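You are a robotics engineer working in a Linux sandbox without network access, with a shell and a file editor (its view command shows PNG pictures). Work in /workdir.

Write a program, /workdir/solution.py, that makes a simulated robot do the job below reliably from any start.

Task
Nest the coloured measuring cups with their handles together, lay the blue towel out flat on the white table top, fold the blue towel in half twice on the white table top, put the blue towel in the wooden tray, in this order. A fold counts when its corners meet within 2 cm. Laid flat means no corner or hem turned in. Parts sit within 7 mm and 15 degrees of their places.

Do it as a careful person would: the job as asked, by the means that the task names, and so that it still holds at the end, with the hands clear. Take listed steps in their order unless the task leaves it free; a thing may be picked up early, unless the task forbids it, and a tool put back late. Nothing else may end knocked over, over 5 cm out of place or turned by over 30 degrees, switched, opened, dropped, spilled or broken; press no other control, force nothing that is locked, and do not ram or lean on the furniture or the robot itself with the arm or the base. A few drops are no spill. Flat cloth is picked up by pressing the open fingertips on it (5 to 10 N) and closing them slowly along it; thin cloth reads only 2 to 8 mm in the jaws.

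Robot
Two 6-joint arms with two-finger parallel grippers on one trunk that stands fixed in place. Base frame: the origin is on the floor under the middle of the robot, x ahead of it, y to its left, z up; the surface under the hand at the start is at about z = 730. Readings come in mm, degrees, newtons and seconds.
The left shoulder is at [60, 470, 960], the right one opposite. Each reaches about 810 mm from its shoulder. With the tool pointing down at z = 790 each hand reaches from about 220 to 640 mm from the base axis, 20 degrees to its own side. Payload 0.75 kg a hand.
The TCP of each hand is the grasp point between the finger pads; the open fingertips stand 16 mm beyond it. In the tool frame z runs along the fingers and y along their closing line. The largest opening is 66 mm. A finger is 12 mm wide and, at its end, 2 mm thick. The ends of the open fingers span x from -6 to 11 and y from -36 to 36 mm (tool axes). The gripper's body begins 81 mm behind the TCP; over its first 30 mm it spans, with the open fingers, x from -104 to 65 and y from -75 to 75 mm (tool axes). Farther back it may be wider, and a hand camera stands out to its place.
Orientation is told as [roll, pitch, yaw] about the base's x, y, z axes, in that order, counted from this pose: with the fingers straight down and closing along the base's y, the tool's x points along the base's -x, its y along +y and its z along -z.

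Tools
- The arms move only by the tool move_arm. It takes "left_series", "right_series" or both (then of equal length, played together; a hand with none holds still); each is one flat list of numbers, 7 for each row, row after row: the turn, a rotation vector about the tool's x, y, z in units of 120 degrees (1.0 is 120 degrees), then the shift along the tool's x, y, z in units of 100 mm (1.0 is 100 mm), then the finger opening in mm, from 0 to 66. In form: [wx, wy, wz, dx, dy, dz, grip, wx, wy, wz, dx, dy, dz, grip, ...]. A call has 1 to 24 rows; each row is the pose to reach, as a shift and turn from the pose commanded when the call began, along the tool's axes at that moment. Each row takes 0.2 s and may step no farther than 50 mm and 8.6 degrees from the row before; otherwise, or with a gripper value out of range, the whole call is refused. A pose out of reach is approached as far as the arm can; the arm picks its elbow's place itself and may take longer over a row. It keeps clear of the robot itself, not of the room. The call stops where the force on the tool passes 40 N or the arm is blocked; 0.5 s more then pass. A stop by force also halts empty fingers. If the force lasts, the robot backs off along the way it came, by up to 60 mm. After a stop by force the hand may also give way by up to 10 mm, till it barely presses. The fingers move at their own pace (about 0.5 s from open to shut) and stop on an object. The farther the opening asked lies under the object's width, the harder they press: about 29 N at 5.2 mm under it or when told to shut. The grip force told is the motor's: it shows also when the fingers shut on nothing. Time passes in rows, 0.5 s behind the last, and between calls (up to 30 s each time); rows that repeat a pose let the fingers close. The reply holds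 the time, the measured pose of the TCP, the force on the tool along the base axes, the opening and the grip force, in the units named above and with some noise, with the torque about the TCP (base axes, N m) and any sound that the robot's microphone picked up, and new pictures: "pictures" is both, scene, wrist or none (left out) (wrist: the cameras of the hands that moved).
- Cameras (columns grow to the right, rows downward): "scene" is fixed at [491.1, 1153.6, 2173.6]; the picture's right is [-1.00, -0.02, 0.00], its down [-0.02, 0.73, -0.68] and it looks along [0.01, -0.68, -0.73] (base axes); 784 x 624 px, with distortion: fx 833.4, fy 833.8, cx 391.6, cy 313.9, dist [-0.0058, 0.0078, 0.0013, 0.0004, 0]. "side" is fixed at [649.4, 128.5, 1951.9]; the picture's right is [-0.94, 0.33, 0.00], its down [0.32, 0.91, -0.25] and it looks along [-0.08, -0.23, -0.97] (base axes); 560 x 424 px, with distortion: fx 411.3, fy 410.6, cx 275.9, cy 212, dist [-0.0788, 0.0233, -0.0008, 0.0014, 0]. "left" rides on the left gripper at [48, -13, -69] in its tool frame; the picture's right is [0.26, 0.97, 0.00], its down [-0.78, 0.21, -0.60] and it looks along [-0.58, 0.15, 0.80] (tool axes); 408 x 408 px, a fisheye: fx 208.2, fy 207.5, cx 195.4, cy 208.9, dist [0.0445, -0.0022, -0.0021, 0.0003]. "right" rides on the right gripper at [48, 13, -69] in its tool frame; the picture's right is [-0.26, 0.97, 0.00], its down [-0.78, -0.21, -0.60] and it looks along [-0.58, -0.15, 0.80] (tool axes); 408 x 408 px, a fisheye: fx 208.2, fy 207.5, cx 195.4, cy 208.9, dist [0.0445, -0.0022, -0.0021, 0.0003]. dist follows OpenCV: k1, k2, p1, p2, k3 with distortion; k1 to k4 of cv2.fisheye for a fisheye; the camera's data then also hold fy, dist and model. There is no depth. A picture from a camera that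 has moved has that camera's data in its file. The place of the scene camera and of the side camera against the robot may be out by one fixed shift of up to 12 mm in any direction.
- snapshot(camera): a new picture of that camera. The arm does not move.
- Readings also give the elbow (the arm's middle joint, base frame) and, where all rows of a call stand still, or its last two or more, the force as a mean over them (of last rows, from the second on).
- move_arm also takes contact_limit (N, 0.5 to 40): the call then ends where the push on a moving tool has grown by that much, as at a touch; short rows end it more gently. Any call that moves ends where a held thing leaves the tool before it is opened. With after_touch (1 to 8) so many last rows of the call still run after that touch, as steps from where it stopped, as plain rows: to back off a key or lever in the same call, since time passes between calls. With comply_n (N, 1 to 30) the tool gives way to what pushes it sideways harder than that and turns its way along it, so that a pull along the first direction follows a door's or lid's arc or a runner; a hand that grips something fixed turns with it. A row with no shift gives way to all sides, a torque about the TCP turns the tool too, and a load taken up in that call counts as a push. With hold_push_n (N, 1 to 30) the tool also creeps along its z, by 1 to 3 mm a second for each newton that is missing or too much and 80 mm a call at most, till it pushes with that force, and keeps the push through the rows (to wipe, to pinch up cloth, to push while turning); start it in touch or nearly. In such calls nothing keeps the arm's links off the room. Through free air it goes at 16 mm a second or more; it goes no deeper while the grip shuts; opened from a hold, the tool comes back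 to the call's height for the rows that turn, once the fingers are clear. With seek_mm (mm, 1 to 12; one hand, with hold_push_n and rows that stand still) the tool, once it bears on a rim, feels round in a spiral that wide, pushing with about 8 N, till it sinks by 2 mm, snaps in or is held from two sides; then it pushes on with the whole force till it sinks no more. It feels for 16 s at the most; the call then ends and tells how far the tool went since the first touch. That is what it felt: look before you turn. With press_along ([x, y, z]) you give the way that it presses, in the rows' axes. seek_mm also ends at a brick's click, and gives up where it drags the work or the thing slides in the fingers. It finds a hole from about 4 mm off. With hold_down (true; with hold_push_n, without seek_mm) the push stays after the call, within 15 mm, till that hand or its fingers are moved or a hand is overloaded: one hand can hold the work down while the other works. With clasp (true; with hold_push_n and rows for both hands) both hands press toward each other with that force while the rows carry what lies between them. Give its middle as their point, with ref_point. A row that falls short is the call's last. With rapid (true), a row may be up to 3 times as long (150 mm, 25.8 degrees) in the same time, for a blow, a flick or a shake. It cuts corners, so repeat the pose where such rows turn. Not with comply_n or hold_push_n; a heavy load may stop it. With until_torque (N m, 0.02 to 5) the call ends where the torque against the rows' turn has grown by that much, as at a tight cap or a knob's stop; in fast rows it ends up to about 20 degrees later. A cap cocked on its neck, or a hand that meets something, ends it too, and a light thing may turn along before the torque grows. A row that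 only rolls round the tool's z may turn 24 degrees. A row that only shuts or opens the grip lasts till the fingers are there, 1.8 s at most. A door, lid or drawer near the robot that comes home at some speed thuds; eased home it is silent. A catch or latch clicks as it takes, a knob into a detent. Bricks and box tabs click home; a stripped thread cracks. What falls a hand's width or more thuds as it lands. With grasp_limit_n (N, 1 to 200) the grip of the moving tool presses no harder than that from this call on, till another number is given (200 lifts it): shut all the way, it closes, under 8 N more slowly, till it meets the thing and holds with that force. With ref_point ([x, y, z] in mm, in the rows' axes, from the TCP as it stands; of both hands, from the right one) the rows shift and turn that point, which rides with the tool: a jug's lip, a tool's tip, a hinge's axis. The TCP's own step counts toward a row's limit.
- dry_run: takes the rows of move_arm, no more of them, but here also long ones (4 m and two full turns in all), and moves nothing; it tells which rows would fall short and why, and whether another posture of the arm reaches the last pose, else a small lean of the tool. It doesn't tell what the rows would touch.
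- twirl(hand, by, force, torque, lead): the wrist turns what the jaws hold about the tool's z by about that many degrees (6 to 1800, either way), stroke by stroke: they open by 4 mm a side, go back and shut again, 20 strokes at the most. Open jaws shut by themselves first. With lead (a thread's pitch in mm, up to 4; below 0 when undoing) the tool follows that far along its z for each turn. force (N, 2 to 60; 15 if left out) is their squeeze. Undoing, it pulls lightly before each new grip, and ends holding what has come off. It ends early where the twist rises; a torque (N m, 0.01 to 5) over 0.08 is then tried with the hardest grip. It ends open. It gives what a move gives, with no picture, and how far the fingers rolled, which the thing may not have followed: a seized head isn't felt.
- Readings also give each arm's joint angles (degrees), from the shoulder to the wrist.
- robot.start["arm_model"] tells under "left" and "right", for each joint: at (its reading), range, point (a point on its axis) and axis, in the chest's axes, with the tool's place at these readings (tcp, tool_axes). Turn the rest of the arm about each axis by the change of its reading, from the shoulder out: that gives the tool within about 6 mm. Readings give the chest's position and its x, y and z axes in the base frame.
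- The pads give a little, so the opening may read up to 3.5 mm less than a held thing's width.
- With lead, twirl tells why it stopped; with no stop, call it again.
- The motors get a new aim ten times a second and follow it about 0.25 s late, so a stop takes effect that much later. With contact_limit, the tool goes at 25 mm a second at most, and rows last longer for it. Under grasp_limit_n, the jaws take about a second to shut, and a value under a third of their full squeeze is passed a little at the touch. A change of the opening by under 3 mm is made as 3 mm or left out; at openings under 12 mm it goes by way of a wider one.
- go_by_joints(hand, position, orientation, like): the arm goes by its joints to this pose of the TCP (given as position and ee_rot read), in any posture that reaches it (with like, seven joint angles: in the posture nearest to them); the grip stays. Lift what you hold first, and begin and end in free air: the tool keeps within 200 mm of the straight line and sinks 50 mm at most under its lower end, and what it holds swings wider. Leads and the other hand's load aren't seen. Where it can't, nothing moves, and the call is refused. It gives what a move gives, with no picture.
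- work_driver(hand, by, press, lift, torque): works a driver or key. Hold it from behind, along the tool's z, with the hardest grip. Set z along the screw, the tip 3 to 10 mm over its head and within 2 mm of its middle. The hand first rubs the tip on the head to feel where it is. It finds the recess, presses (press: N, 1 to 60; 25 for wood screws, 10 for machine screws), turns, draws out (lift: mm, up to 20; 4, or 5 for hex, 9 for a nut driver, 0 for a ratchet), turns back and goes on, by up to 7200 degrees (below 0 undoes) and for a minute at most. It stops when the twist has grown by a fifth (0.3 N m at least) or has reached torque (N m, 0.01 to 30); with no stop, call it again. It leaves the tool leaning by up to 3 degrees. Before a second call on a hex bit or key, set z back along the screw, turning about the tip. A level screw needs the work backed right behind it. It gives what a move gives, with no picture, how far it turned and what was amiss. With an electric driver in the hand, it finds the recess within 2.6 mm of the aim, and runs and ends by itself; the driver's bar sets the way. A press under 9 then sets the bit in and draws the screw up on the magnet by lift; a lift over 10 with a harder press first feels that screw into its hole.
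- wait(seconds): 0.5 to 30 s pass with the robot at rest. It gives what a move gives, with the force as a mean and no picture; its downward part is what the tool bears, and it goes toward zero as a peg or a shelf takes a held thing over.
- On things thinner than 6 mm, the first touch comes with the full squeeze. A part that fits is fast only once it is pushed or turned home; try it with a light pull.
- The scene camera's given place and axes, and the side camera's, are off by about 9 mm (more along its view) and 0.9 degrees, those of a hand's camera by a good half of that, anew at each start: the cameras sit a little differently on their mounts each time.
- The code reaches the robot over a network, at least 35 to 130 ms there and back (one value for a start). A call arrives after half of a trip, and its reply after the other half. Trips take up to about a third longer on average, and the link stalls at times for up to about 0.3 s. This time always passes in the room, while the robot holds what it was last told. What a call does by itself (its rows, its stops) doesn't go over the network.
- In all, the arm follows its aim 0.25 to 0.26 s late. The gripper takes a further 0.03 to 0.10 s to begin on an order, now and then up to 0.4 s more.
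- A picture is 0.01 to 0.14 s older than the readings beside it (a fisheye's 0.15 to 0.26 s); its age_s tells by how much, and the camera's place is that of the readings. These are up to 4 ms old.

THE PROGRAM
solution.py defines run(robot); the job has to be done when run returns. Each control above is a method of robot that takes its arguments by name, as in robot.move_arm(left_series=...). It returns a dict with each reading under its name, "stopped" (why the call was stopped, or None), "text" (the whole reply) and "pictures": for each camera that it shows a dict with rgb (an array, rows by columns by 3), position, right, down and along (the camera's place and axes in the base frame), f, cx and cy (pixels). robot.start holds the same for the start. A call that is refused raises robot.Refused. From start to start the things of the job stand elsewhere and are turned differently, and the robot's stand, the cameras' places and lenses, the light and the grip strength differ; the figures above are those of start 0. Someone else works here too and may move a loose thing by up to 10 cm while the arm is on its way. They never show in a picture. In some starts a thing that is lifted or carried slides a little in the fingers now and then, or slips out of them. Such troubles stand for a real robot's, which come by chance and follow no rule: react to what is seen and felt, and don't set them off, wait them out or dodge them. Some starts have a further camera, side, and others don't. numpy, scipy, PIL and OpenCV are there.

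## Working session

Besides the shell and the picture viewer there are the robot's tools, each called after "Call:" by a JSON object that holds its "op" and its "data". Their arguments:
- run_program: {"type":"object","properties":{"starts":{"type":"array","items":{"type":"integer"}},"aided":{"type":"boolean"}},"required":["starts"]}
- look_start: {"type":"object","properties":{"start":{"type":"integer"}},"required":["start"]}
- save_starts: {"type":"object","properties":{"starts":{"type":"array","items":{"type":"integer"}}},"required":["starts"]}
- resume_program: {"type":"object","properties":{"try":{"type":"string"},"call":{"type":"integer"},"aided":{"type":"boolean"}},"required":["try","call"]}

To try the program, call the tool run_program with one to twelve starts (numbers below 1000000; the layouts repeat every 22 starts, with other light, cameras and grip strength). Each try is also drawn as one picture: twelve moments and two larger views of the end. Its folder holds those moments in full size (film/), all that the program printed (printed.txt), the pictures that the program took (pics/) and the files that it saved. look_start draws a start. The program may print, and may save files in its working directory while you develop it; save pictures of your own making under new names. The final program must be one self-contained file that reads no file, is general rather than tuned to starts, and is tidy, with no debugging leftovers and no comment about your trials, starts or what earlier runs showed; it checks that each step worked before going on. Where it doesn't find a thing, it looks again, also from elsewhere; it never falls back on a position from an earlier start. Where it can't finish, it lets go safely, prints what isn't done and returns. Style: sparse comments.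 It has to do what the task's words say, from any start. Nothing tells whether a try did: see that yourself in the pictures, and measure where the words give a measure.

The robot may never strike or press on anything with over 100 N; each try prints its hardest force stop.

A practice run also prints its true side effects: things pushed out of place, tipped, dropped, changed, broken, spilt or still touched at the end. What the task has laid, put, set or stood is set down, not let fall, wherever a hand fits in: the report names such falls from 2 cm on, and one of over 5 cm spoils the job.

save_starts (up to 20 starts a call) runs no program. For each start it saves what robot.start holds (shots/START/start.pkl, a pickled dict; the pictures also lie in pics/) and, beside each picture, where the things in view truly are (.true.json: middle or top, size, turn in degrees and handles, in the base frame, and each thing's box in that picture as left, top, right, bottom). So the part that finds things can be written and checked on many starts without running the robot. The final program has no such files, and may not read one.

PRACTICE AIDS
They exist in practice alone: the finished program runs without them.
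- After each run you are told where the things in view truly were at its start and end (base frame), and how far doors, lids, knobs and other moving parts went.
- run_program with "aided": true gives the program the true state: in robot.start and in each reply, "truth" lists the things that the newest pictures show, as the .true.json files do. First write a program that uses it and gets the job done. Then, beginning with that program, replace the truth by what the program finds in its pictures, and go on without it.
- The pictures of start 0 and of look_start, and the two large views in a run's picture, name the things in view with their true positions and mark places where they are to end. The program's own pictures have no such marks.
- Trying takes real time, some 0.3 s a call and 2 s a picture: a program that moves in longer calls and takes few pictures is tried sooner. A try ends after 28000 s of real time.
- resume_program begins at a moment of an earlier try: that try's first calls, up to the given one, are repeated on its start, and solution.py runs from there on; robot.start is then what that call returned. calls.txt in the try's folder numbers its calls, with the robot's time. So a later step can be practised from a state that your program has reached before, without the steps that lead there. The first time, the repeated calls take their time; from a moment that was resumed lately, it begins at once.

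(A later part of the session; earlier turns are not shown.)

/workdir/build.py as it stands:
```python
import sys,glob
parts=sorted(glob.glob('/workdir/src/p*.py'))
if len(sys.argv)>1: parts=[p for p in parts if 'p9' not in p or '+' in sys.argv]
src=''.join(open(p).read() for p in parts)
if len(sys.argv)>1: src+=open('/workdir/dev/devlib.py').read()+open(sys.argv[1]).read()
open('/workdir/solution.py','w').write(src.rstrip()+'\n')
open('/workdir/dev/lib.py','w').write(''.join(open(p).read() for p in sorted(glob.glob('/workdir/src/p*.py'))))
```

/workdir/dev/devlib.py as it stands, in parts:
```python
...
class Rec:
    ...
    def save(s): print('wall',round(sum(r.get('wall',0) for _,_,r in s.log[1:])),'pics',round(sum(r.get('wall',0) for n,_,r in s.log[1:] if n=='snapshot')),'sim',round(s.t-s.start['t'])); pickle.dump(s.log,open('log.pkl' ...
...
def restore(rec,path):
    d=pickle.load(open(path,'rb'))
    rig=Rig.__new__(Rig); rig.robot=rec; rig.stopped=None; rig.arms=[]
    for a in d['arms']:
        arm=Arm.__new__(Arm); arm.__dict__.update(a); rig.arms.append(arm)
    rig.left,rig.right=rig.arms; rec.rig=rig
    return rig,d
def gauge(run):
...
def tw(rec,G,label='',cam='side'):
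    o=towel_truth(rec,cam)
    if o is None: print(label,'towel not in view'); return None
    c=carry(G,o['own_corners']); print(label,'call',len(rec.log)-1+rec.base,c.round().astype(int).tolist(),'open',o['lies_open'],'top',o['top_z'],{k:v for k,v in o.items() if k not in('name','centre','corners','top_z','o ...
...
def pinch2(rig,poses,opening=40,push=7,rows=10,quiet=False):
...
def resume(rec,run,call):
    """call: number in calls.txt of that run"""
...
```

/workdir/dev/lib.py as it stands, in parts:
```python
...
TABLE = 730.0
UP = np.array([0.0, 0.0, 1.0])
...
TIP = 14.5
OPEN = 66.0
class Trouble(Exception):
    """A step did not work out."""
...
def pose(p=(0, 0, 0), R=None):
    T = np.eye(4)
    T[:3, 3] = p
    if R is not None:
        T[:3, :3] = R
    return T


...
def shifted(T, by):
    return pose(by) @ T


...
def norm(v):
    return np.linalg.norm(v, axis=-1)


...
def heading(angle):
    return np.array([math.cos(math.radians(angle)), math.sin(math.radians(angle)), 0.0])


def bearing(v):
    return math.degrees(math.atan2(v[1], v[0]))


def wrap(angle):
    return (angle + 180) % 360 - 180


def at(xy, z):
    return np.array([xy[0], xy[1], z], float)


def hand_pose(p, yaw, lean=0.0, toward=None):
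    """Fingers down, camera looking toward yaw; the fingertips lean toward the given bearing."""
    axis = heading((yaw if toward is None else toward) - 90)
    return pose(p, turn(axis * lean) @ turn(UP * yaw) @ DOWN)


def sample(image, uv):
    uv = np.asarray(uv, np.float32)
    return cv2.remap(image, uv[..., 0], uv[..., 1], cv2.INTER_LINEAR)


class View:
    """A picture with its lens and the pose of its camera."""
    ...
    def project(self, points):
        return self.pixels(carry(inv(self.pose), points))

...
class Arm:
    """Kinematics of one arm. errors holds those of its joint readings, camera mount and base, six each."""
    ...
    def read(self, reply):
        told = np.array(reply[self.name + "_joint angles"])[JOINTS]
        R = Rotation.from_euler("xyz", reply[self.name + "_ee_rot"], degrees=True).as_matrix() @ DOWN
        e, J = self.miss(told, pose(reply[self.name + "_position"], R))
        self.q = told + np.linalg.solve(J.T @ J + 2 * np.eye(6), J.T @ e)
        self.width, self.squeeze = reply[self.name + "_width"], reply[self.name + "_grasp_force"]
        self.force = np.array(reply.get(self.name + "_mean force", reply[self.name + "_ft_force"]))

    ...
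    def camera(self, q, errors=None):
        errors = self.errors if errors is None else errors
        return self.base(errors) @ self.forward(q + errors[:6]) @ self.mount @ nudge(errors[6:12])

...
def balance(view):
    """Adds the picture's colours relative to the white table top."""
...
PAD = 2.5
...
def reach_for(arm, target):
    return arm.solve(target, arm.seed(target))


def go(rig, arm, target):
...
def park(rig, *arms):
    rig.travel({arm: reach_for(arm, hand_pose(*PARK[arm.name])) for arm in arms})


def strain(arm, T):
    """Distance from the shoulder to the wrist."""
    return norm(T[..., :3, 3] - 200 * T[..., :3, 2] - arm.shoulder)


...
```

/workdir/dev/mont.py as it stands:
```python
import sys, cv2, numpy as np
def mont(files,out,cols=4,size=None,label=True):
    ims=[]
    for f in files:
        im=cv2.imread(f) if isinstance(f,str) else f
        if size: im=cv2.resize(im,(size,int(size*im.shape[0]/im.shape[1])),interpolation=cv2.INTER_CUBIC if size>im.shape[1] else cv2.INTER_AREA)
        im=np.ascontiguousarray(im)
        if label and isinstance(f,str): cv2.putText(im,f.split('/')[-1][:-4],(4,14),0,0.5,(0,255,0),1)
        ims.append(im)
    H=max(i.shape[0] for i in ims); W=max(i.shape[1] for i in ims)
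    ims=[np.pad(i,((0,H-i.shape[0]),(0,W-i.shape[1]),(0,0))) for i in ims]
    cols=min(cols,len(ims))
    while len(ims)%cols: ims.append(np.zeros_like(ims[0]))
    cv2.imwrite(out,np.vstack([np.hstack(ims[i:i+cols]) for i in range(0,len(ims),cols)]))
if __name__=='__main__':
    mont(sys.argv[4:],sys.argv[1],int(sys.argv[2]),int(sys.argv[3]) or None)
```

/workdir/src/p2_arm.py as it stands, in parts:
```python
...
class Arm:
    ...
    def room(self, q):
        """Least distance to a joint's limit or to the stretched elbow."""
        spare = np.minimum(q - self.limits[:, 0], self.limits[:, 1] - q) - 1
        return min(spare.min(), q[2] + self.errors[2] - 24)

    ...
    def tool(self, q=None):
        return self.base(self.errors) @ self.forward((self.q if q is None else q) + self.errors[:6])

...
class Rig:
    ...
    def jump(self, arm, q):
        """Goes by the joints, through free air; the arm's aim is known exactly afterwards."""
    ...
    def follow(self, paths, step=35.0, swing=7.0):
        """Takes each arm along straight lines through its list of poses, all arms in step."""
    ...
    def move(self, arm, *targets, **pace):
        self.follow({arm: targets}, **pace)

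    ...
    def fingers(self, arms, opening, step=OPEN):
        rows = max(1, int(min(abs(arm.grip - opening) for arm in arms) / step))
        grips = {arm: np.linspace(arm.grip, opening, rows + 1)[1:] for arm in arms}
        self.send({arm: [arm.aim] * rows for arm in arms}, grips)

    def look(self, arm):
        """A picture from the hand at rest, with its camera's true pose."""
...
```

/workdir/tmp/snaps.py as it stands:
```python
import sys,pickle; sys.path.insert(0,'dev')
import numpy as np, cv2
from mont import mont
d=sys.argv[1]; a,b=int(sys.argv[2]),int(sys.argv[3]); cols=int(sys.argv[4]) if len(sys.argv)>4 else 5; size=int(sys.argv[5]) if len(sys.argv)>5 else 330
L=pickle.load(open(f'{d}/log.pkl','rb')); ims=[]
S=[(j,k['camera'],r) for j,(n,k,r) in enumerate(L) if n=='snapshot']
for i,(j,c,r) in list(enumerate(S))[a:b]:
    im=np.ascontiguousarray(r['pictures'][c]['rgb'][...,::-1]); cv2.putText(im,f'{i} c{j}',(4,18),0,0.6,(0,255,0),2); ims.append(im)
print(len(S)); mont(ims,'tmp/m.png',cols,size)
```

View /workdir/tmp/m.png

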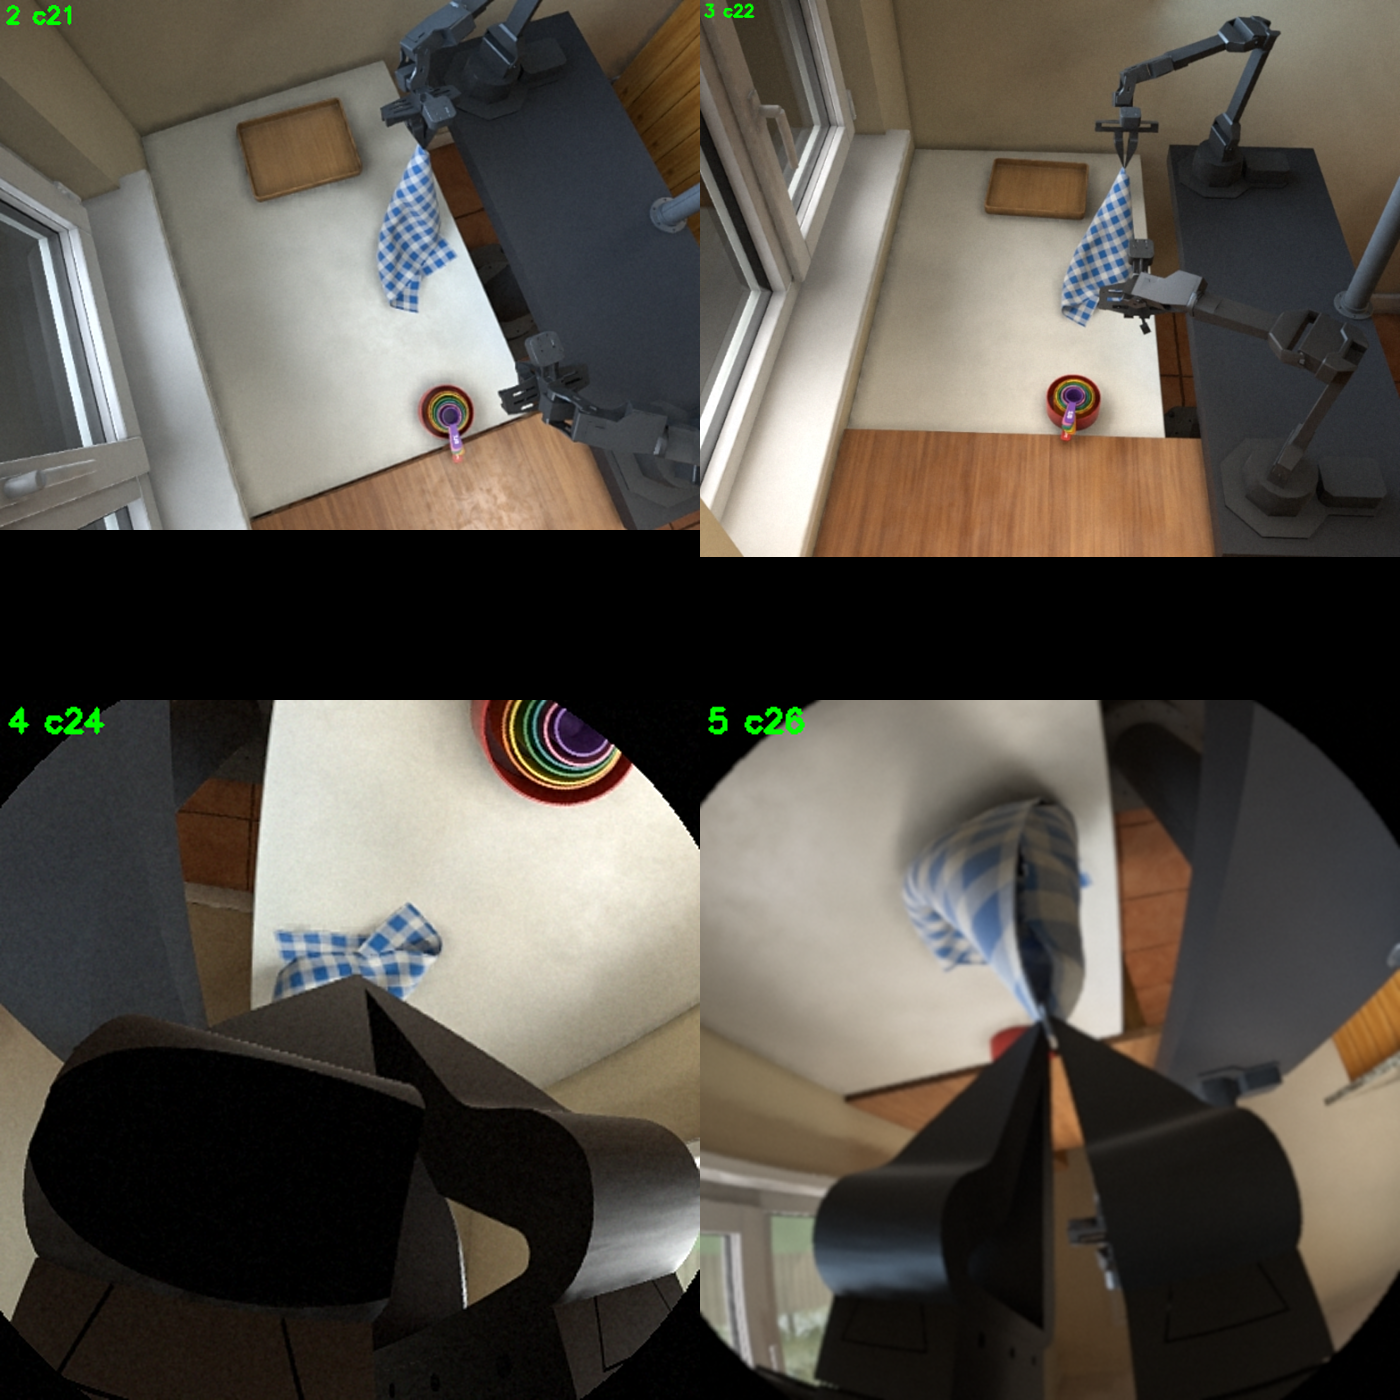

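```bash
cd /workdir && cat >> dev/devlib.py <<'E'
def touch_pose(xy,yaw,lean=0):
    return hand_pose(at(xy,TABLE+6*abs(math.sin(math.radians(lean)))),yaw,lean)@pose((-PAD,0,-TIP))
def easy_pose(arm,xy,yaw,slack=0,leans=(0,10,-10,20,-20,30,-30,40,-40)):
    opts=[]
    for dy in range(-slack,slack+1,15):
        for flip in (0,180):
            for lean in leans:
                T=touch_pose(xy,yaw+dy+flip,lean); q=reach_for(arm,T)
                if q is not None and arm.room(q)>3 and q[4]>12 and reach_for(arm,shifted(T,UP*60)) is not None:
                    opts.append((abs(lean)+0.5*abs(dy)+0.05*abs(q[5])+0.5*max(0,strain(arm,T)-540),T,(yaw+dy+flip,lean)))
    o=min(opts,key=lambda o:o[0]); print(' pose',arm.name,o[2]); return o[1]
E
cat > dev/e5.py <<'E'

def run(robot):
    rec=Rec(robot)
    try:
        rig=resume(rec,'017_start0',295); G=gauge('010_start0'); L,R=rig.arms
        c=tw(rec,G,'trail'); go(rig,L,hand_pose((400,60,880),-60,15)); rig.look(L)
        T=easy_pose(L,c[3][:2]+27*heading(-115)[:2],-115)
        go(rig,L,shifted(T,UP*60))
        pinch2(rig,{L:T},30); rig.look(L); rig.move(L,shifted(T,UP*50),step=12)
        for w in (420,450,465):
            rig.follow({L:[hand_pose((330,-50+w/2,1020),-90,30)],R:[hand_pose((330,-50-w/2,1020),90,30)]},step=25)
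            print(w,L.force,R.force,norm(L.tool()[:3,3]-R.tool()[:3,3]),L.width,R.width)
        tw(rec,G,'stretched'); rec.snapshot(camera='scene'); rig.look(L); rig.look(R)
    finally: rec.save()
E
python3 build.py dev/e5.py
```

```text
(no output)
```

Call:
{"op": "resume_program", "data": {"try": "017_start0", "call": 295, "aided": true}}

```text
start 0: the program crashed; ended at 401 s after 4 calls; force stops 0; side effects: checked towel is still touched; picture: runs/018_start0/film.png
truly, at the start (base frame, mm): plastic measure middle [636.0, 111.0, 753.0], turned 6.0 degrees; plastic measure middle [681.0, -105.0, 753.0], turned 37.0 degrees; plastic measure middle [308.0, 231.0, 753.0], turned -155.0 degrees; plastic measure middle [350.0, 98.0, 752.0], turned 174.0 degrees; plastic measure middle [545.0, 270.0, 752.0], turned 146.0 degrees; plastic measure middle [519.0, -9.0, 752.0], turned -3.0 degrees; plastic measure middle [337.0, -41.0, 751.0], turned 172.0 degrees; blue towel middle [505.0, -223.0, 758.0], its own corners [[544.0, -225.0, 731.0], [477.0, -349.0, 731.0], [553.0, -265.0, 731.0], [487.0, -93.0, 731.0]], 18% lying open; white table top top [595.0, -190.0, 730.0], turned 90.0 degrees; wooden tray top [555.0, -499.0, 736.0], turned -93.0 degrees
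truly, at the end (base frame, mm): plastic measure middle [452.0, 262.0, 753.0], turned 81.0 degrees; plastic measure middle [448.0, 263.0, 757.0], turned 85.0 degrees; plastic measure middle [450.0, 265.0, 761.0], turned 82.0 degrees; plastic measure middle [452.0, 267.0, 764.0], turned 79.0 degrees; plastic measure middle [452.0, 270.0, 768.0], turned 79.0 degrees; plastic measure middle [453.0, 270.0, 771.0], turned 79.0 degrees; plastic measure middle [451.0, 272.0, 775.0], turned 81.0 degrees; blue towel middle [395.0, -122.0, 807.0], its own corners [[335.0, -99.0, 732.0], [357.0, -229.0, 1012.0], [383.0, -173.0, 760.0], [478.0, 20.0, 731.0]], 24% lying open; white table top top [595.0, -190.0, 730.0], turned 90.0 degrees; wooden tray top [555.0, -499.0, 736.0], turned -93.0 degrees; wooden tray middle [555.0, -499.0, 745.0], turned -93.0 degrees
trail call 296 [[331, -99, 732], [354, -228, 1012], [379, -172, 760], [474, 21, 731]] open 0.24 top 1012.0 
wall 8 pics 2 sim 4
Traceback (most recent call last):
  File "solution.py", line 1029, in run
    T=easy_pose(L,c[3][:2]+27*heading(-115)[:2],-115)
  File "solution.py", line 1022, in easy_pose
    o=min(opts,key=lambda o:o[0]); print(' pose',arm.name,o[2]); return o[1]
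ValueError: min() iterable argument is empty
```

```bash
cd /workdir; python3 tmp/snaps.py runs/018_start0 1 17 3 520; tail -1 runs/018_start0/calls.txt
```

```text
2
299 400.7 s snapshot
```

View /workdir/tmp/m.png

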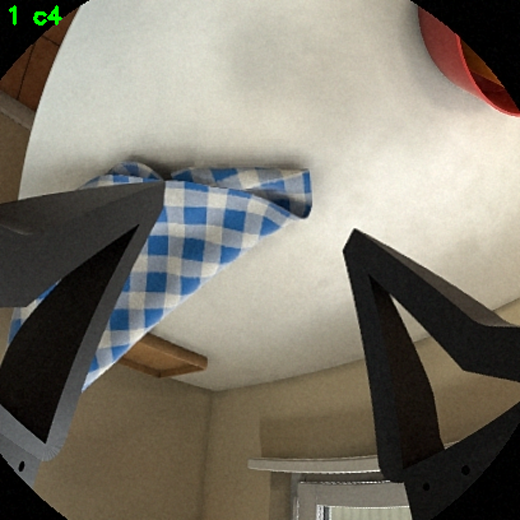

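```bash
cd /workdir && cat > dev/e5.py <<'E'

def run(robot):
    rec=Rec(robot)
    try:
        rig,_=restore(rec,'/workdir/runs/012_start0/state.pkl'); G=gauge('010_start0'); L,R=rig.arms; rec.base=291
        park(rig,L)
        rig.move(R,hand_pose((360,60,1270),60,80)); rec.wait(seconds=1); tw(rec,G,'up')
        rig.move(R,hand_pose((360,20,1200),60,70),hand_pose((360,-130,1100),60,55),hand_pose((360,-220,1030),60,40),step=20); c=tw(rec,G,'trail')
        T=easy_pose(L,c[3][:2]+27*heading(-90)[:2],-90,45)
        go(rig,L,shifted(T,UP*60))
        pinch2(rig,{L:T},30); rig.move(L,shifted(T,UP*50),step=12)
        for w in (420,450,465):
            rig.follow({L:[hand_pose((330,-50+w/2,1020),-90,30)],R:[hand_pose((330,-50-w/2,1020),90,30)]},step=25)
            print(w,L.force,R.force,norm(L.tool()[:3,3]-R.tool()[:3,3]),L.width,R.width)
        tw(rec,G,'stretched'); rec.snapshot(camera='scene'); rig.look(L); rig.look(R)
    finally: rec.save()
E
python3 build.py dev/e5.py
```

```text
(no output)
```

Call:
{"op": "resume_program", "data": {"try": "012_start0", "call": 291, "aided": true}}

```text
start 0: the program crashed; ended at 412 s after 12 calls; force stops 0; side effects: checked towel is still touched; picture: runs/019_start0/film.png
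truly, at the start (base frame, mm): plastic measure middle [636.0, 111.0, 753.0], turned 6.0 degrees; plastic measure middle [681.0, -105.0, 753.0], turned 37.0 degrees; plastic measure middle [308.0, 231.0, 753.0], turned -155.0 degrees; plastic measure middle [350.0, 98.0, 752.0], turned 174.0 degrees; plastic measure middle [545.0, 270.0, 752.0], turned 146.0 degrees; plastic measure middle [519.0, -9.0, 752.0], turned -3.0 degrees; plastic measure middle [337.0, -41.0, 751.0], turned 172.0 degrees; blue towel middle [505.0, -223.0, 758.0], its own corners [[544.0, -225.0, 731.0], [477.0, -349.0, 731.0], [553.0, -265.0, 731.0], [487.0, -93.0, 731.0]], 18% lying open; white table top top [595.0, -190.0, 730.0], turned 90.0 degrees; wooden tray top [555.0, -499.0, 736.0], turned -93.0 degrees
truly, at the end (base frame, mm): plastic measure middle [452.0, 262.0, 753.0], turned 81.0 degrees; plastic measure middle [448.0, 263.0, 757.0], turned 85.0 degrees; plastic measure middle [450.0, 265.0, 761.0], turned 82.0 degrees; plastic measure middle [452.0, 267.0, 764.0], turned 79.0 degrees; plastic measure middle [452.0, 270.0, 768.0], turned 79.0 degrees; plastic measure middle [453.0, 270.0, 771.0], turned 79.0 degrees; plastic measure middle [451.0, 272.0, 775.0], turned 81.0 degrees; blue towel middle [394.0, -129.0, 804.0], its own corners [[295.0, -82.0, 732.0], [357.0, -230.0, 1012.0], [391.0, -167.0, 753.0], [434.0, 53.0, 731.0]], 27% lying open; white table top top [595.0, -190.0, 730.0], turned 90.0 degrees; wooden tray top [555.0, -499.0, 736.0], turned -93.0 degrees; wooden tray middle [555.0, -499.0, 745.0], turned -93.0 degrees
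up call 295 [[307, 108, 860], [360, 61, 1258], [351, 55, 1003], [431, 85, 767]] open 0.13 top 1265.0 
trail call 297 [[294, -81, 732], [354, -228, 1012], [385, -165, 753], [446, 45, 731]] open 0.26 top 1012.0 
 pose left (-90, 20)
 touch left [-0.6 -1.2  2.8] [-6.2  7.1  3.3] pressed [-0.4 -1.3  2.4] [ 0.5 -0.8  9. ] shut [ 0.1 -1.1  2.6] [ 1.9 -2.1  8. ] w 0.0 g 22.6
wall 69 pics 2 sim 26
Traceback (most recent call last):
  File "solution.py", line 1033, in run
    pinch2(rig,{L:T},30); rig.move(L,shifted(T,UP*50),step=12)
                          ~~~~~~~~^^^^^^^^^^^^^^^^^^^^^^^^^^^^
  File "solution.py", line 332, in move
    self.follow({arm: targets}, **pace)
    ~~~~~~~~~~~^^^^^^^^^^^^^^^^^^^^^^^^
  File "solution.py", line 329, in follow
    self.send({arm: arm.aims(qs[1:]) for arm, qs in goals.items()})
    ~~~~~~~~~^^^^^^^^^^^^^^^^^^^^^^^^^^^^^^^^^^^^^^^^^^^^^^^^^^^^^^
  File "solution.py", line 312, in send
    self.check_stop(arms)
    ~~~~~~~~~~~~~~~^^^^^^
  File "solution.py", line 289, in check_stop
    raise Trouble(f"move stopped: {self.stopped}")
<run_path>.Trouble: move stopped: stopped in row 4 (left hand): the held thing left the tool; the commanded pose is now the measured one
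```

```bash
cd /workdir; python3 tmp/snaps.py runs/019_start0 2 17 2 600; tail -1 runs/019_start0/calls.txt
```

```text
2
303 411.5 s move_armTraceback (most recent call last):
  File "/workdir/tmp/snaps.py", line 9, in <module>
    print(len(S)); mont(ims,'tmp/m.png',cols,size)
                   ~~~~^^^^^^^^^^^^^^^^^^^^^^^^^^^
  File "/workdir/dev/mont.py", line 10, in mont
    H=max(i.shape[0] for i in ims); W=max(i.shape[1] for i in ims)
ValueError: max() iterable argument is empty
```

View /workdir/tmp/m.png

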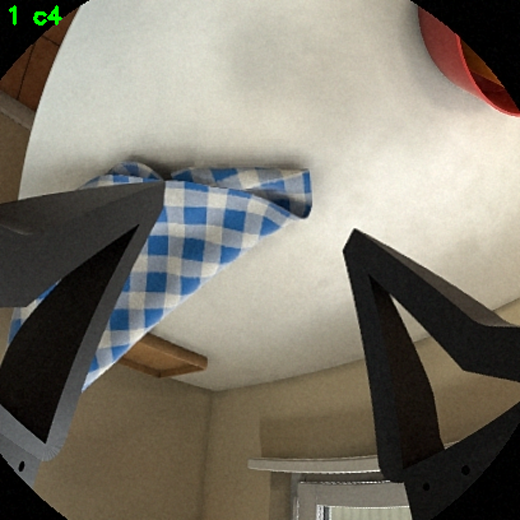

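```bash
cd /workdir && cat > tmp/vl.py <<'E'
import sys,pickle; sys.path.insert(0,'/workdir/dev')
from lib import *
from mont import mont
np.set_printoptions(precision=2,suppress=True,linewidth=200)
def arms_from(ds):
    out={}
    for a in ds:
        arm=Arm.__new__(Arm); arm.__dict__.update(a); out[arm.name]=arm
    return out
def views(run,state=None):
    L=pickle.load(open(f'/workdir/runs/{run}/log.pkl','rb')); out=[]; last=None
    arms=arms_from(pickle.load(open(f'/workdir/runs/{state}/state.pkl','rb'))['arms']) if state else None
    for i,(n,k,r) in enumerate(L):
        if 'left_width' in r: last=r
        if n=='snapshot' and k['camera'] in('left','right') and last is not None:
            A=arms or arms_from(r['arms']); arm=A[k['camera']]; arm.read(last)
            v=View(r['pictures'][arm.name]); v.arm,v.q,v.width=arm,arm.q.copy(),arm.width; v.pose=arm.camera(v.q); v.i=i; v.reply=r; out.append(balance(v))
    return out
E
cat > tmp/c1.py <<'E'
from vl import *
V=views('011_start0','010_start0')[:5]+views('015_start0','010_start0')[:4]+views('013_start0','010_start0')+views('010_start1','010_start1')[:2]
ims=[]
for v in V:
    im=v.image; b=(im[...,2]-im[...,0])/(im[...,2]+im[...,0]+0.1)
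    a=np.ascontiguousarray(v.rgb[...,::-1]); 
    ims+=[a,cv2.applyColorMap(np.uint8((b*400+80).clip(0,255)),cv2.COLORMAP_JET)]
mont(ims[:2]+ims[8:10]+ims[12:14]+ims[18:],'/workdir/tmp/m.png',4,420)
E
cd tmp && python3 c1.py
```

```text
(no output)
```

View /workdir/tmp/m.png

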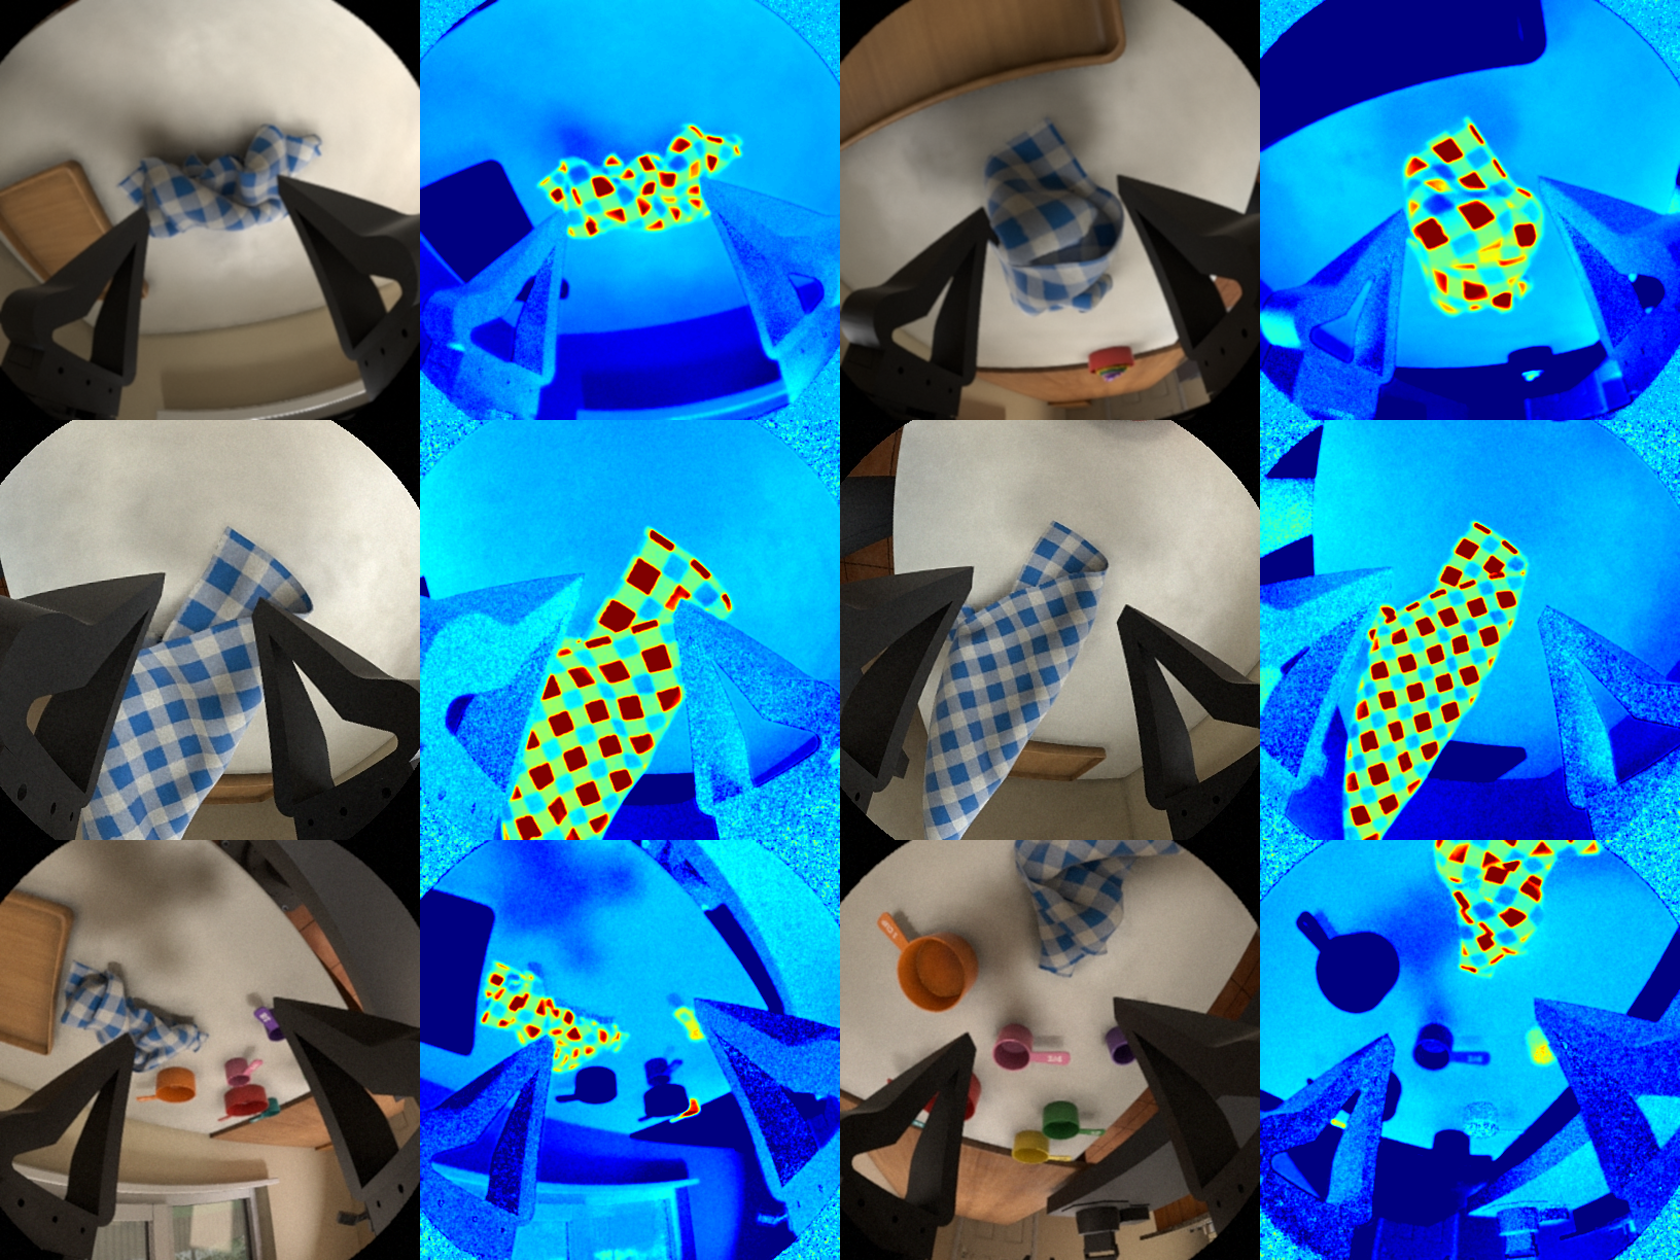

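```bash
cd /workdir && cat >> dev/devlib.py <<'E'
def blueness(v):
    im=v.image; return (im[...,2]-im[...,0])/(im[...,2]+im[...,0]+0.1)
def wedge_at(v,xy,rad=12):
    s=np.arange(-80,81,1.0); P=np.stack(np.meshgrid(xy[0]+s,xy[1]+s,[TABLE+1]),-1)[:,:,0]
    m=np.uint8(sample(blueness(v),v.project(P))>0.075)
    m=np.float32(cv2.morphologyEx(m,cv2.MORPH_CLOSE,cv2.getStructuringElement(cv2.MORPH_ELLIPSE,(27,27))))
    k=np.arange(-40,41.); X,Y=np.meshgrid(k,k); r=np.hypot(X,Y); A=np.degrees(np.arctan2(Y,X)); best=(-9,)
    near=np.hypot(*np.meshgrid(s,s))<=rad
    for a in range(0,360,5):
        d=np.abs(wrap(A-a)); i=(d<45)&(r<40); o=(d>45)&(d<120)&(r<40)
        sc=np.where(near,cv2.filter2D(m,-1,np.float32(i/i.sum()-o/o.sum())),-9); j=np.unravel_index(sc.argmax(),sc.shape)
        if sc[j]>best[0]: best=(sc[j],P[j][:2],a)
    print(' wedge',round(best[0],2),best[1],best[2],'off truth',best[1]-xy[:2]); return best[1],best[2]
def look_at(rig,arm,xy,height=130):
    az=bearing(at(xy,0)-arm.shoulder)
    for lean in (0,10,20,30,40):
        T=hand_pose(at(xy,TABLE+height)-heading(az)*(height*math.tan(math.radians(lean))*0.3-10),az,lean); q=reach_for(arm,T)
        if q is not None and strain(arm,T)<560: break
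    arm.grip=OPEN; go(rig,arm,T); return balance(rig.look(arm))
def grab(rig,arm,xy,inset=26,opening=30):
    for attempt in range(3):
        p,a=wedge_at(look_at(rig,arm,xy),xy,12+15*attempt)
        T=easy_pose(arm,p+inset*heading(a)[:2],a,90)
        go(rig,arm,shifted(T,UP*60))
        if pinch2(rig,{arm:T},opening): return T
        rig.fingers([arm],40); rig.move(arm,shifted(T,UP*60)); rig.jump(arm,arm.goal); inset+=5
    raise Trouble('no grab')
E
cat > dev/e5.py <<'E'

def run(robot):
    rec=Rec(robot)
    try:
        rig=resume(rec,'019_start0',297); G=gauge('010_start0'); L,R=rig.arms
        c=tw(rec,G,'trail')
        T=grab(rig,L,c[3][:2]); rig.move(L,shifted(T,UP*50),step=12)
        for w in (420,445,460):
            rig.follow({L:[hand_pose((330,-50+w/2,1020),-90,30)],R:[hand_pose((330,-50-w/2,1020),90,30)]},step=25)
            print(w,L.force,R.force,norm(L.tool()[:3,3]-R.tool()[:3,3]),L.width,R.width)
        tw(rec,G,'stretched'); rec.snapshot(camera='scene'); rig.look(L); rig.look(R)
    finally: rec.save()
E
python3 build.py dev/e5.py; cat > tmp/c2.py <<'E'
from vl import *
exec(open('/workdir/dev/devlib.py').read())
V=views('013_start0','010_start0'); wedge_at(V[0],np.array([421,55]))
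V=views('018_start0'); wedge_at(V[0],np.array([474,21]))
L=V[0].arm
for a in range(-180,0,30): easy_pose(L,(446,20),a,90)
E
cd tmp; python3 c2.py
```

```text
 wedge 0.96 [424.  57.] 295 off truth [3. 2.]
 wedge 0.65 [474.  33.] 270 off truth [ 0. 12.]
 pose left (0, 20)
 pose left (-150, -10)
 pose left (-120, 10)
 pose left (-90, 20)
 pose left (-60, 10)
 pose left (-30, 10)
```

Call:
{"op": "resume_program", "data": {"try": "019_start0", "call": 297, "aided": true}}

```text
start 0: the program crashed; ended at 447 s after 34 calls; force stops 0; side effects: checked towel is still touched; picture: runs/020_start0/film.png
truly, at the start (base frame, mm): plastic measure middle [636.0, 111.0, 753.0], turned 6.0 degrees; plastic measure middle [681.0, -105.0, 753.0], turned 37.0 degrees; plastic measure middle [308.0, 231.0, 753.0], turned -155.0 degrees; plastic measure middle [350.0, 98.0, 752.0], turned 174.0 degrees; plastic measure middle [545.0, 270.0, 752.0], turned 146.0 degrees; plastic measure middle [519.0, -9.0, 752.0], turned -3.0 degrees; plastic measure middle [337.0, -41.0, 751.0], turned 172.0 degrees; blue towel middle [505.0, -223.0, 758.0], its own corners [[544.0, -225.0, 731.0], [477.0, -349.0, 731.0], [553.0, -265.0, 731.0], [487.0, -93.0, 731.0]], 18% lying open; white table top top [595.0, -190.0, 730.0], turned 90.0 degrees; wooden tray top [555.0, -499.0, 736.0], turned -93.0 degrees
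truly, at the end (base frame, mm): plastic measure middle [452.0, 262.0, 753.0], turned 81.0 degrees; plastic measure middle [448.0, 263.0, 757.0], turned 85.0 degrees; plastic measure middle [450.0, 265.0, 761.0], turned 82.0 degrees; plastic measure middle [452.0, 267.0, 764.0], turned 79.0 degrees; plastic measure middle [452.0, 270.0, 768.0], turned 79.0 degrees; plastic measure middle [453.0, 270.0, 771.0], turned 79.0 degrees; plastic measure middle [451.0, 272.0, 775.0], turned 81.0 degrees; blue towel middle [390.0, -130.0, 805.0], its own corners [[290.0, -86.0, 732.0], [356.0, -231.0, 1014.0], [389.0, -168.0, 755.0], [425.0, 53.0, 731.0]], 27% lying open; white table top top [595.0, -190.0, 730.0], turned 90.0 degrees; wooden tray top [555.0, -499.0, 736.0], turned -93.0 degrees; wooden tray middle [555.0, -499.0, 745.0], turned -93.0 degrees
trail call 298 [[294, -81, 732], [354, -228, 1012], [385, -165, 753], [446, 45, 731]] open 0.26 top 1012.0 
 wedge 0.94 [448.9  49.7] 280 off truth [3. 5.]
 pose left (280, 20)
 touch left [ 1.3 -0.4  3.1] [-6.6  5.6  3.7] pressed [ 1.4 -0.4  2.7] [ 2.9 -1.8  7.5] shut [ 0.4 -0.8  2.7] [ 1.9 -1.7  7.1] w 0.0 g 22.7
 wedge 0.97 [422.9  50.7] 290 off truth [-23.   6.]
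 pose left (290, 10)
 touch left [ 0.1 -1.7  3.1] [-6.5  6.2  2.5] pressed [ 0.1 -1.5  2.4] [ 1.2 -1.2  8.4] shut [ 0.3 -0.5  2.5] [ 0.8 -1.3  6.7] w 0.0 g 22.6
 wedge 0.95 [421.9  50.7] 295 off truth [-24.   6.]
 pose left (295, 10)
 touch left [ 1.8 -2.2  4.1] [-2.   4.1  2.1] pressed [ 0.5 -1.1  2.5] [ 1.4 -2.   5.1] shut [ 0.1 -0.   2.6] [ 1.4 -1.4  6.9] w 0.0 g 18.4
wall 118 pics 4 sim 48
Traceback (most recent call last):
  File "solution.py", line 1056, in run
    T=grab(rig,L,c[3][:2]); rig.move(L,shifted(T,UP*50),step=12)
  File "solution.py", line 1049, in grab
    raise Trouble('no grab')
<run_path>.Trouble: no grab
```

```bash
cd /workdir; rm -f tmp/m.png; python3 tmp/snaps.py runs/020_start0 1 17 3 520; tail -1 runs/020_start0/calls.txt
```

```text
4
331 447.0 s go_by_joints
```

View /workdir/tmp/m.png

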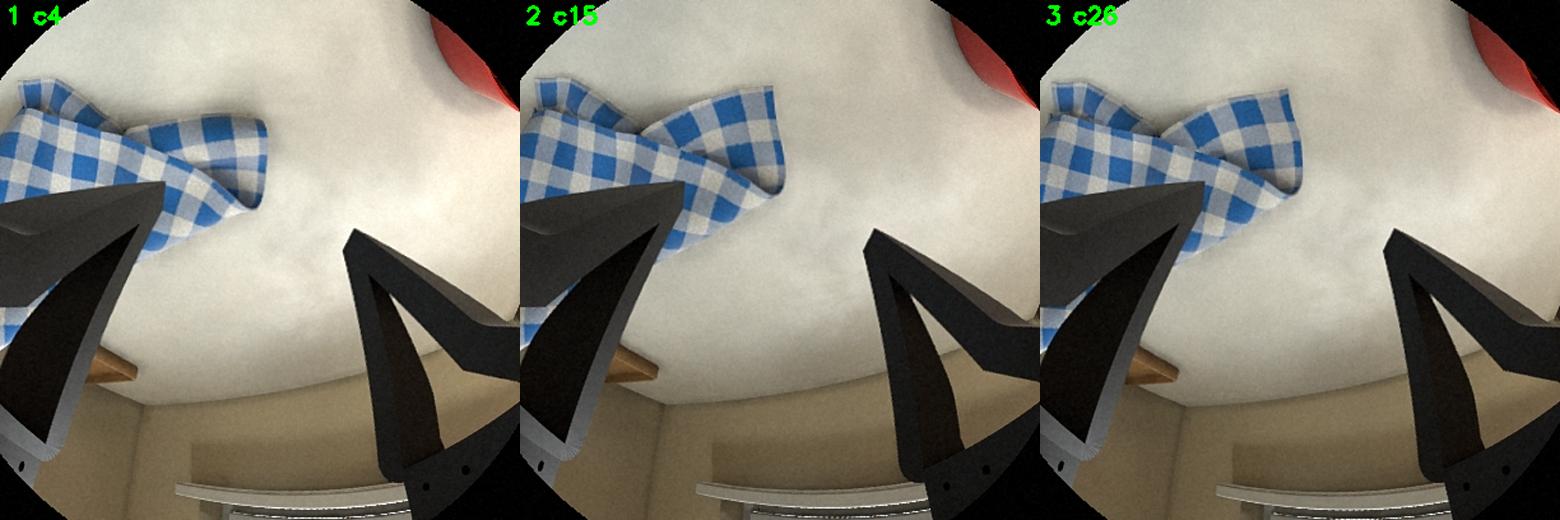

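```bash
cd /workdir && cat > dev/e5.py <<'E'

def run(robot):
    rec=Rec(robot)
    try:
        rig=resume(rec,'020_start0',331); G=gauge('010_start0'); L,R=rig.arms
        xy=np.array([421,52.])
        for inset,opening,push in [(36,50,7),(36,50,12),(42,66,10)]:
            p,a=wedge_at(look_at(rig,L,xy),xy,30); xy=p
            T=easy_pose(L,p+inset*heading(a)[:2],a,90)
            go(rig,L,shifted(T,UP*60))
            ok=pinch2(rig,{L:T},opening,push); rig.look(L)
            if ok: break
            rig.fingers([L],40); rig.move(L,shifted(T,UP*60)); rig.jump(L,L.goal)
        else: return
        rig.move(L,shifted(T,UP*50),step=12)
        for w in (410,435,450):
            rig.follow({L:[hand_pose((330,-50+w/2,1020),-90,30)],R:[hand_pose((330,-50-w/2,1020),90,30)]},step=25)
            print(w,L.force,R.force,norm(L.tool()[:3,3]-R.tool()[:3,3]),L.width,R.width)
        tw(rec,G,'stretched'); rec.snapshot(camera='scene'); rig.look(L); rig.look(R)
    finally: rec.save()
E
python3 build.py dev/e5.py
```

```text
(no output)
```

Call:
{"op": "resume_program", "data": {"try": "020_start0", "call": 331, "aided": true}}

```text
start 0: the program ran to its end; ended at 472 s after 20 calls; force stops 0; side effects: checked towel is still touched; picture: runs/021_start0/film.png
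truly, at the start (base frame, mm): plastic measure middle [636.0, 111.0, 753.0], turned 6.0 degrees; plastic measure middle [681.0, -105.0, 753.0], turned 37.0 degrees; plastic measure middle [308.0, 231.0, 753.0], turned -155.0 degrees; plastic measure middle [350.0, 98.0, 752.0], turned 174.0 degrees; plastic measure middle [545.0, 270.0, 752.0], turned 146.0 degrees; plastic measure middle [519.0, -9.0, 752.0], turned -3.0 degrees; plastic measure middle [337.0, -41.0, 751.0], turned 172.0 degrees; blue towel middle [505.0, -223.0, 758.0], its own corners [[544.0, -225.0, 731.0], [477.0, -349.0, 731.0], [553.0, -265.0, 731.0], [487.0, -93.0, 731.0]], 18% lying open; white table top top [595.0, -190.0, 730.0], turned 90.0 degrees; wooden tray top [555.0, -499.0, 736.0], turned -93.0 degrees
truly, at the end (base frame, mm): plastic measure middle [452.0, 262.0, 753.0], turned 81.0 degrees; plastic measure middle [448.0, 263.0, 757.0], turned 85.0 degrees; plastic measure middle [450.0, 265.0, 761.0], turned 82.0 degrees; plastic measure middle [452.0, 267.0, 764.0], turned 79.0 degrees; plastic measure middle [452.0, 270.0, 768.0], turned 79.0 degrees; plastic measure middle [453.0, 270.0, 771.0], turned 79.0 degrees; plastic measure middle [451.0, 272.0, 775.0], turned 81.0 degrees; blue towel middle [326.0, -48.0, 929.0], its own corners [[319.0, 48.0, 775.0], [333.0, -289.0, 1001.0], [329.0, -125.0, 775.0], [335.0, 207.0, 1008.0]], 19% lying open; white table top top [595.0, -190.0, 730.0], turned 90.0 degrees; wooden tray top [555.0, -499.0, 736.0], turned -93.0 degrees; wooden tray middle [555.0, -499.0, 745.0], turned -93.0 degrees
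 wedge 0.95 [422.  54.] 290 off truth [1. 2.]
 pose left (290, 10)
 touch left [ 2.5 -0.5  3.1] [-3.2  3.9  3.3] pressed [ 2.4 -0.2  2.4] [ 2.8 -2.3  6.8] shut [-0.3 -0.2  2.4] [ 0.9 -0.8  7. ] w 2.1 g 29.1
410 [ 5.2 -4.9  0.5] [-5.  -0.6 -2.2] 410.1428001615484 2.1 1.8
435 [ 5.3 -4.9 -0.2] [6.  1.9 0.3] 435.6498851573141 2.1 1.8
450 [ 5.1 -5.1  0.6] [5.9 3.  0.5] 448.72397740565674 2.1 1.8
stretched call 346 [[321, 48, 775], [330, -288, 1001], [319, -69, 841], [331, 205, 1008]] open 0.21 top 1011.0 
wall 64 pics 8 sim 25
```

```bash
cd /workdir; rm -f tmp/m.png; python3 tmp/snaps.py runs/021_start0 0 17 3 520; tail -1 runs/021_start0/calls.txt
```

```text
6
351 471.8 s snapshot
```

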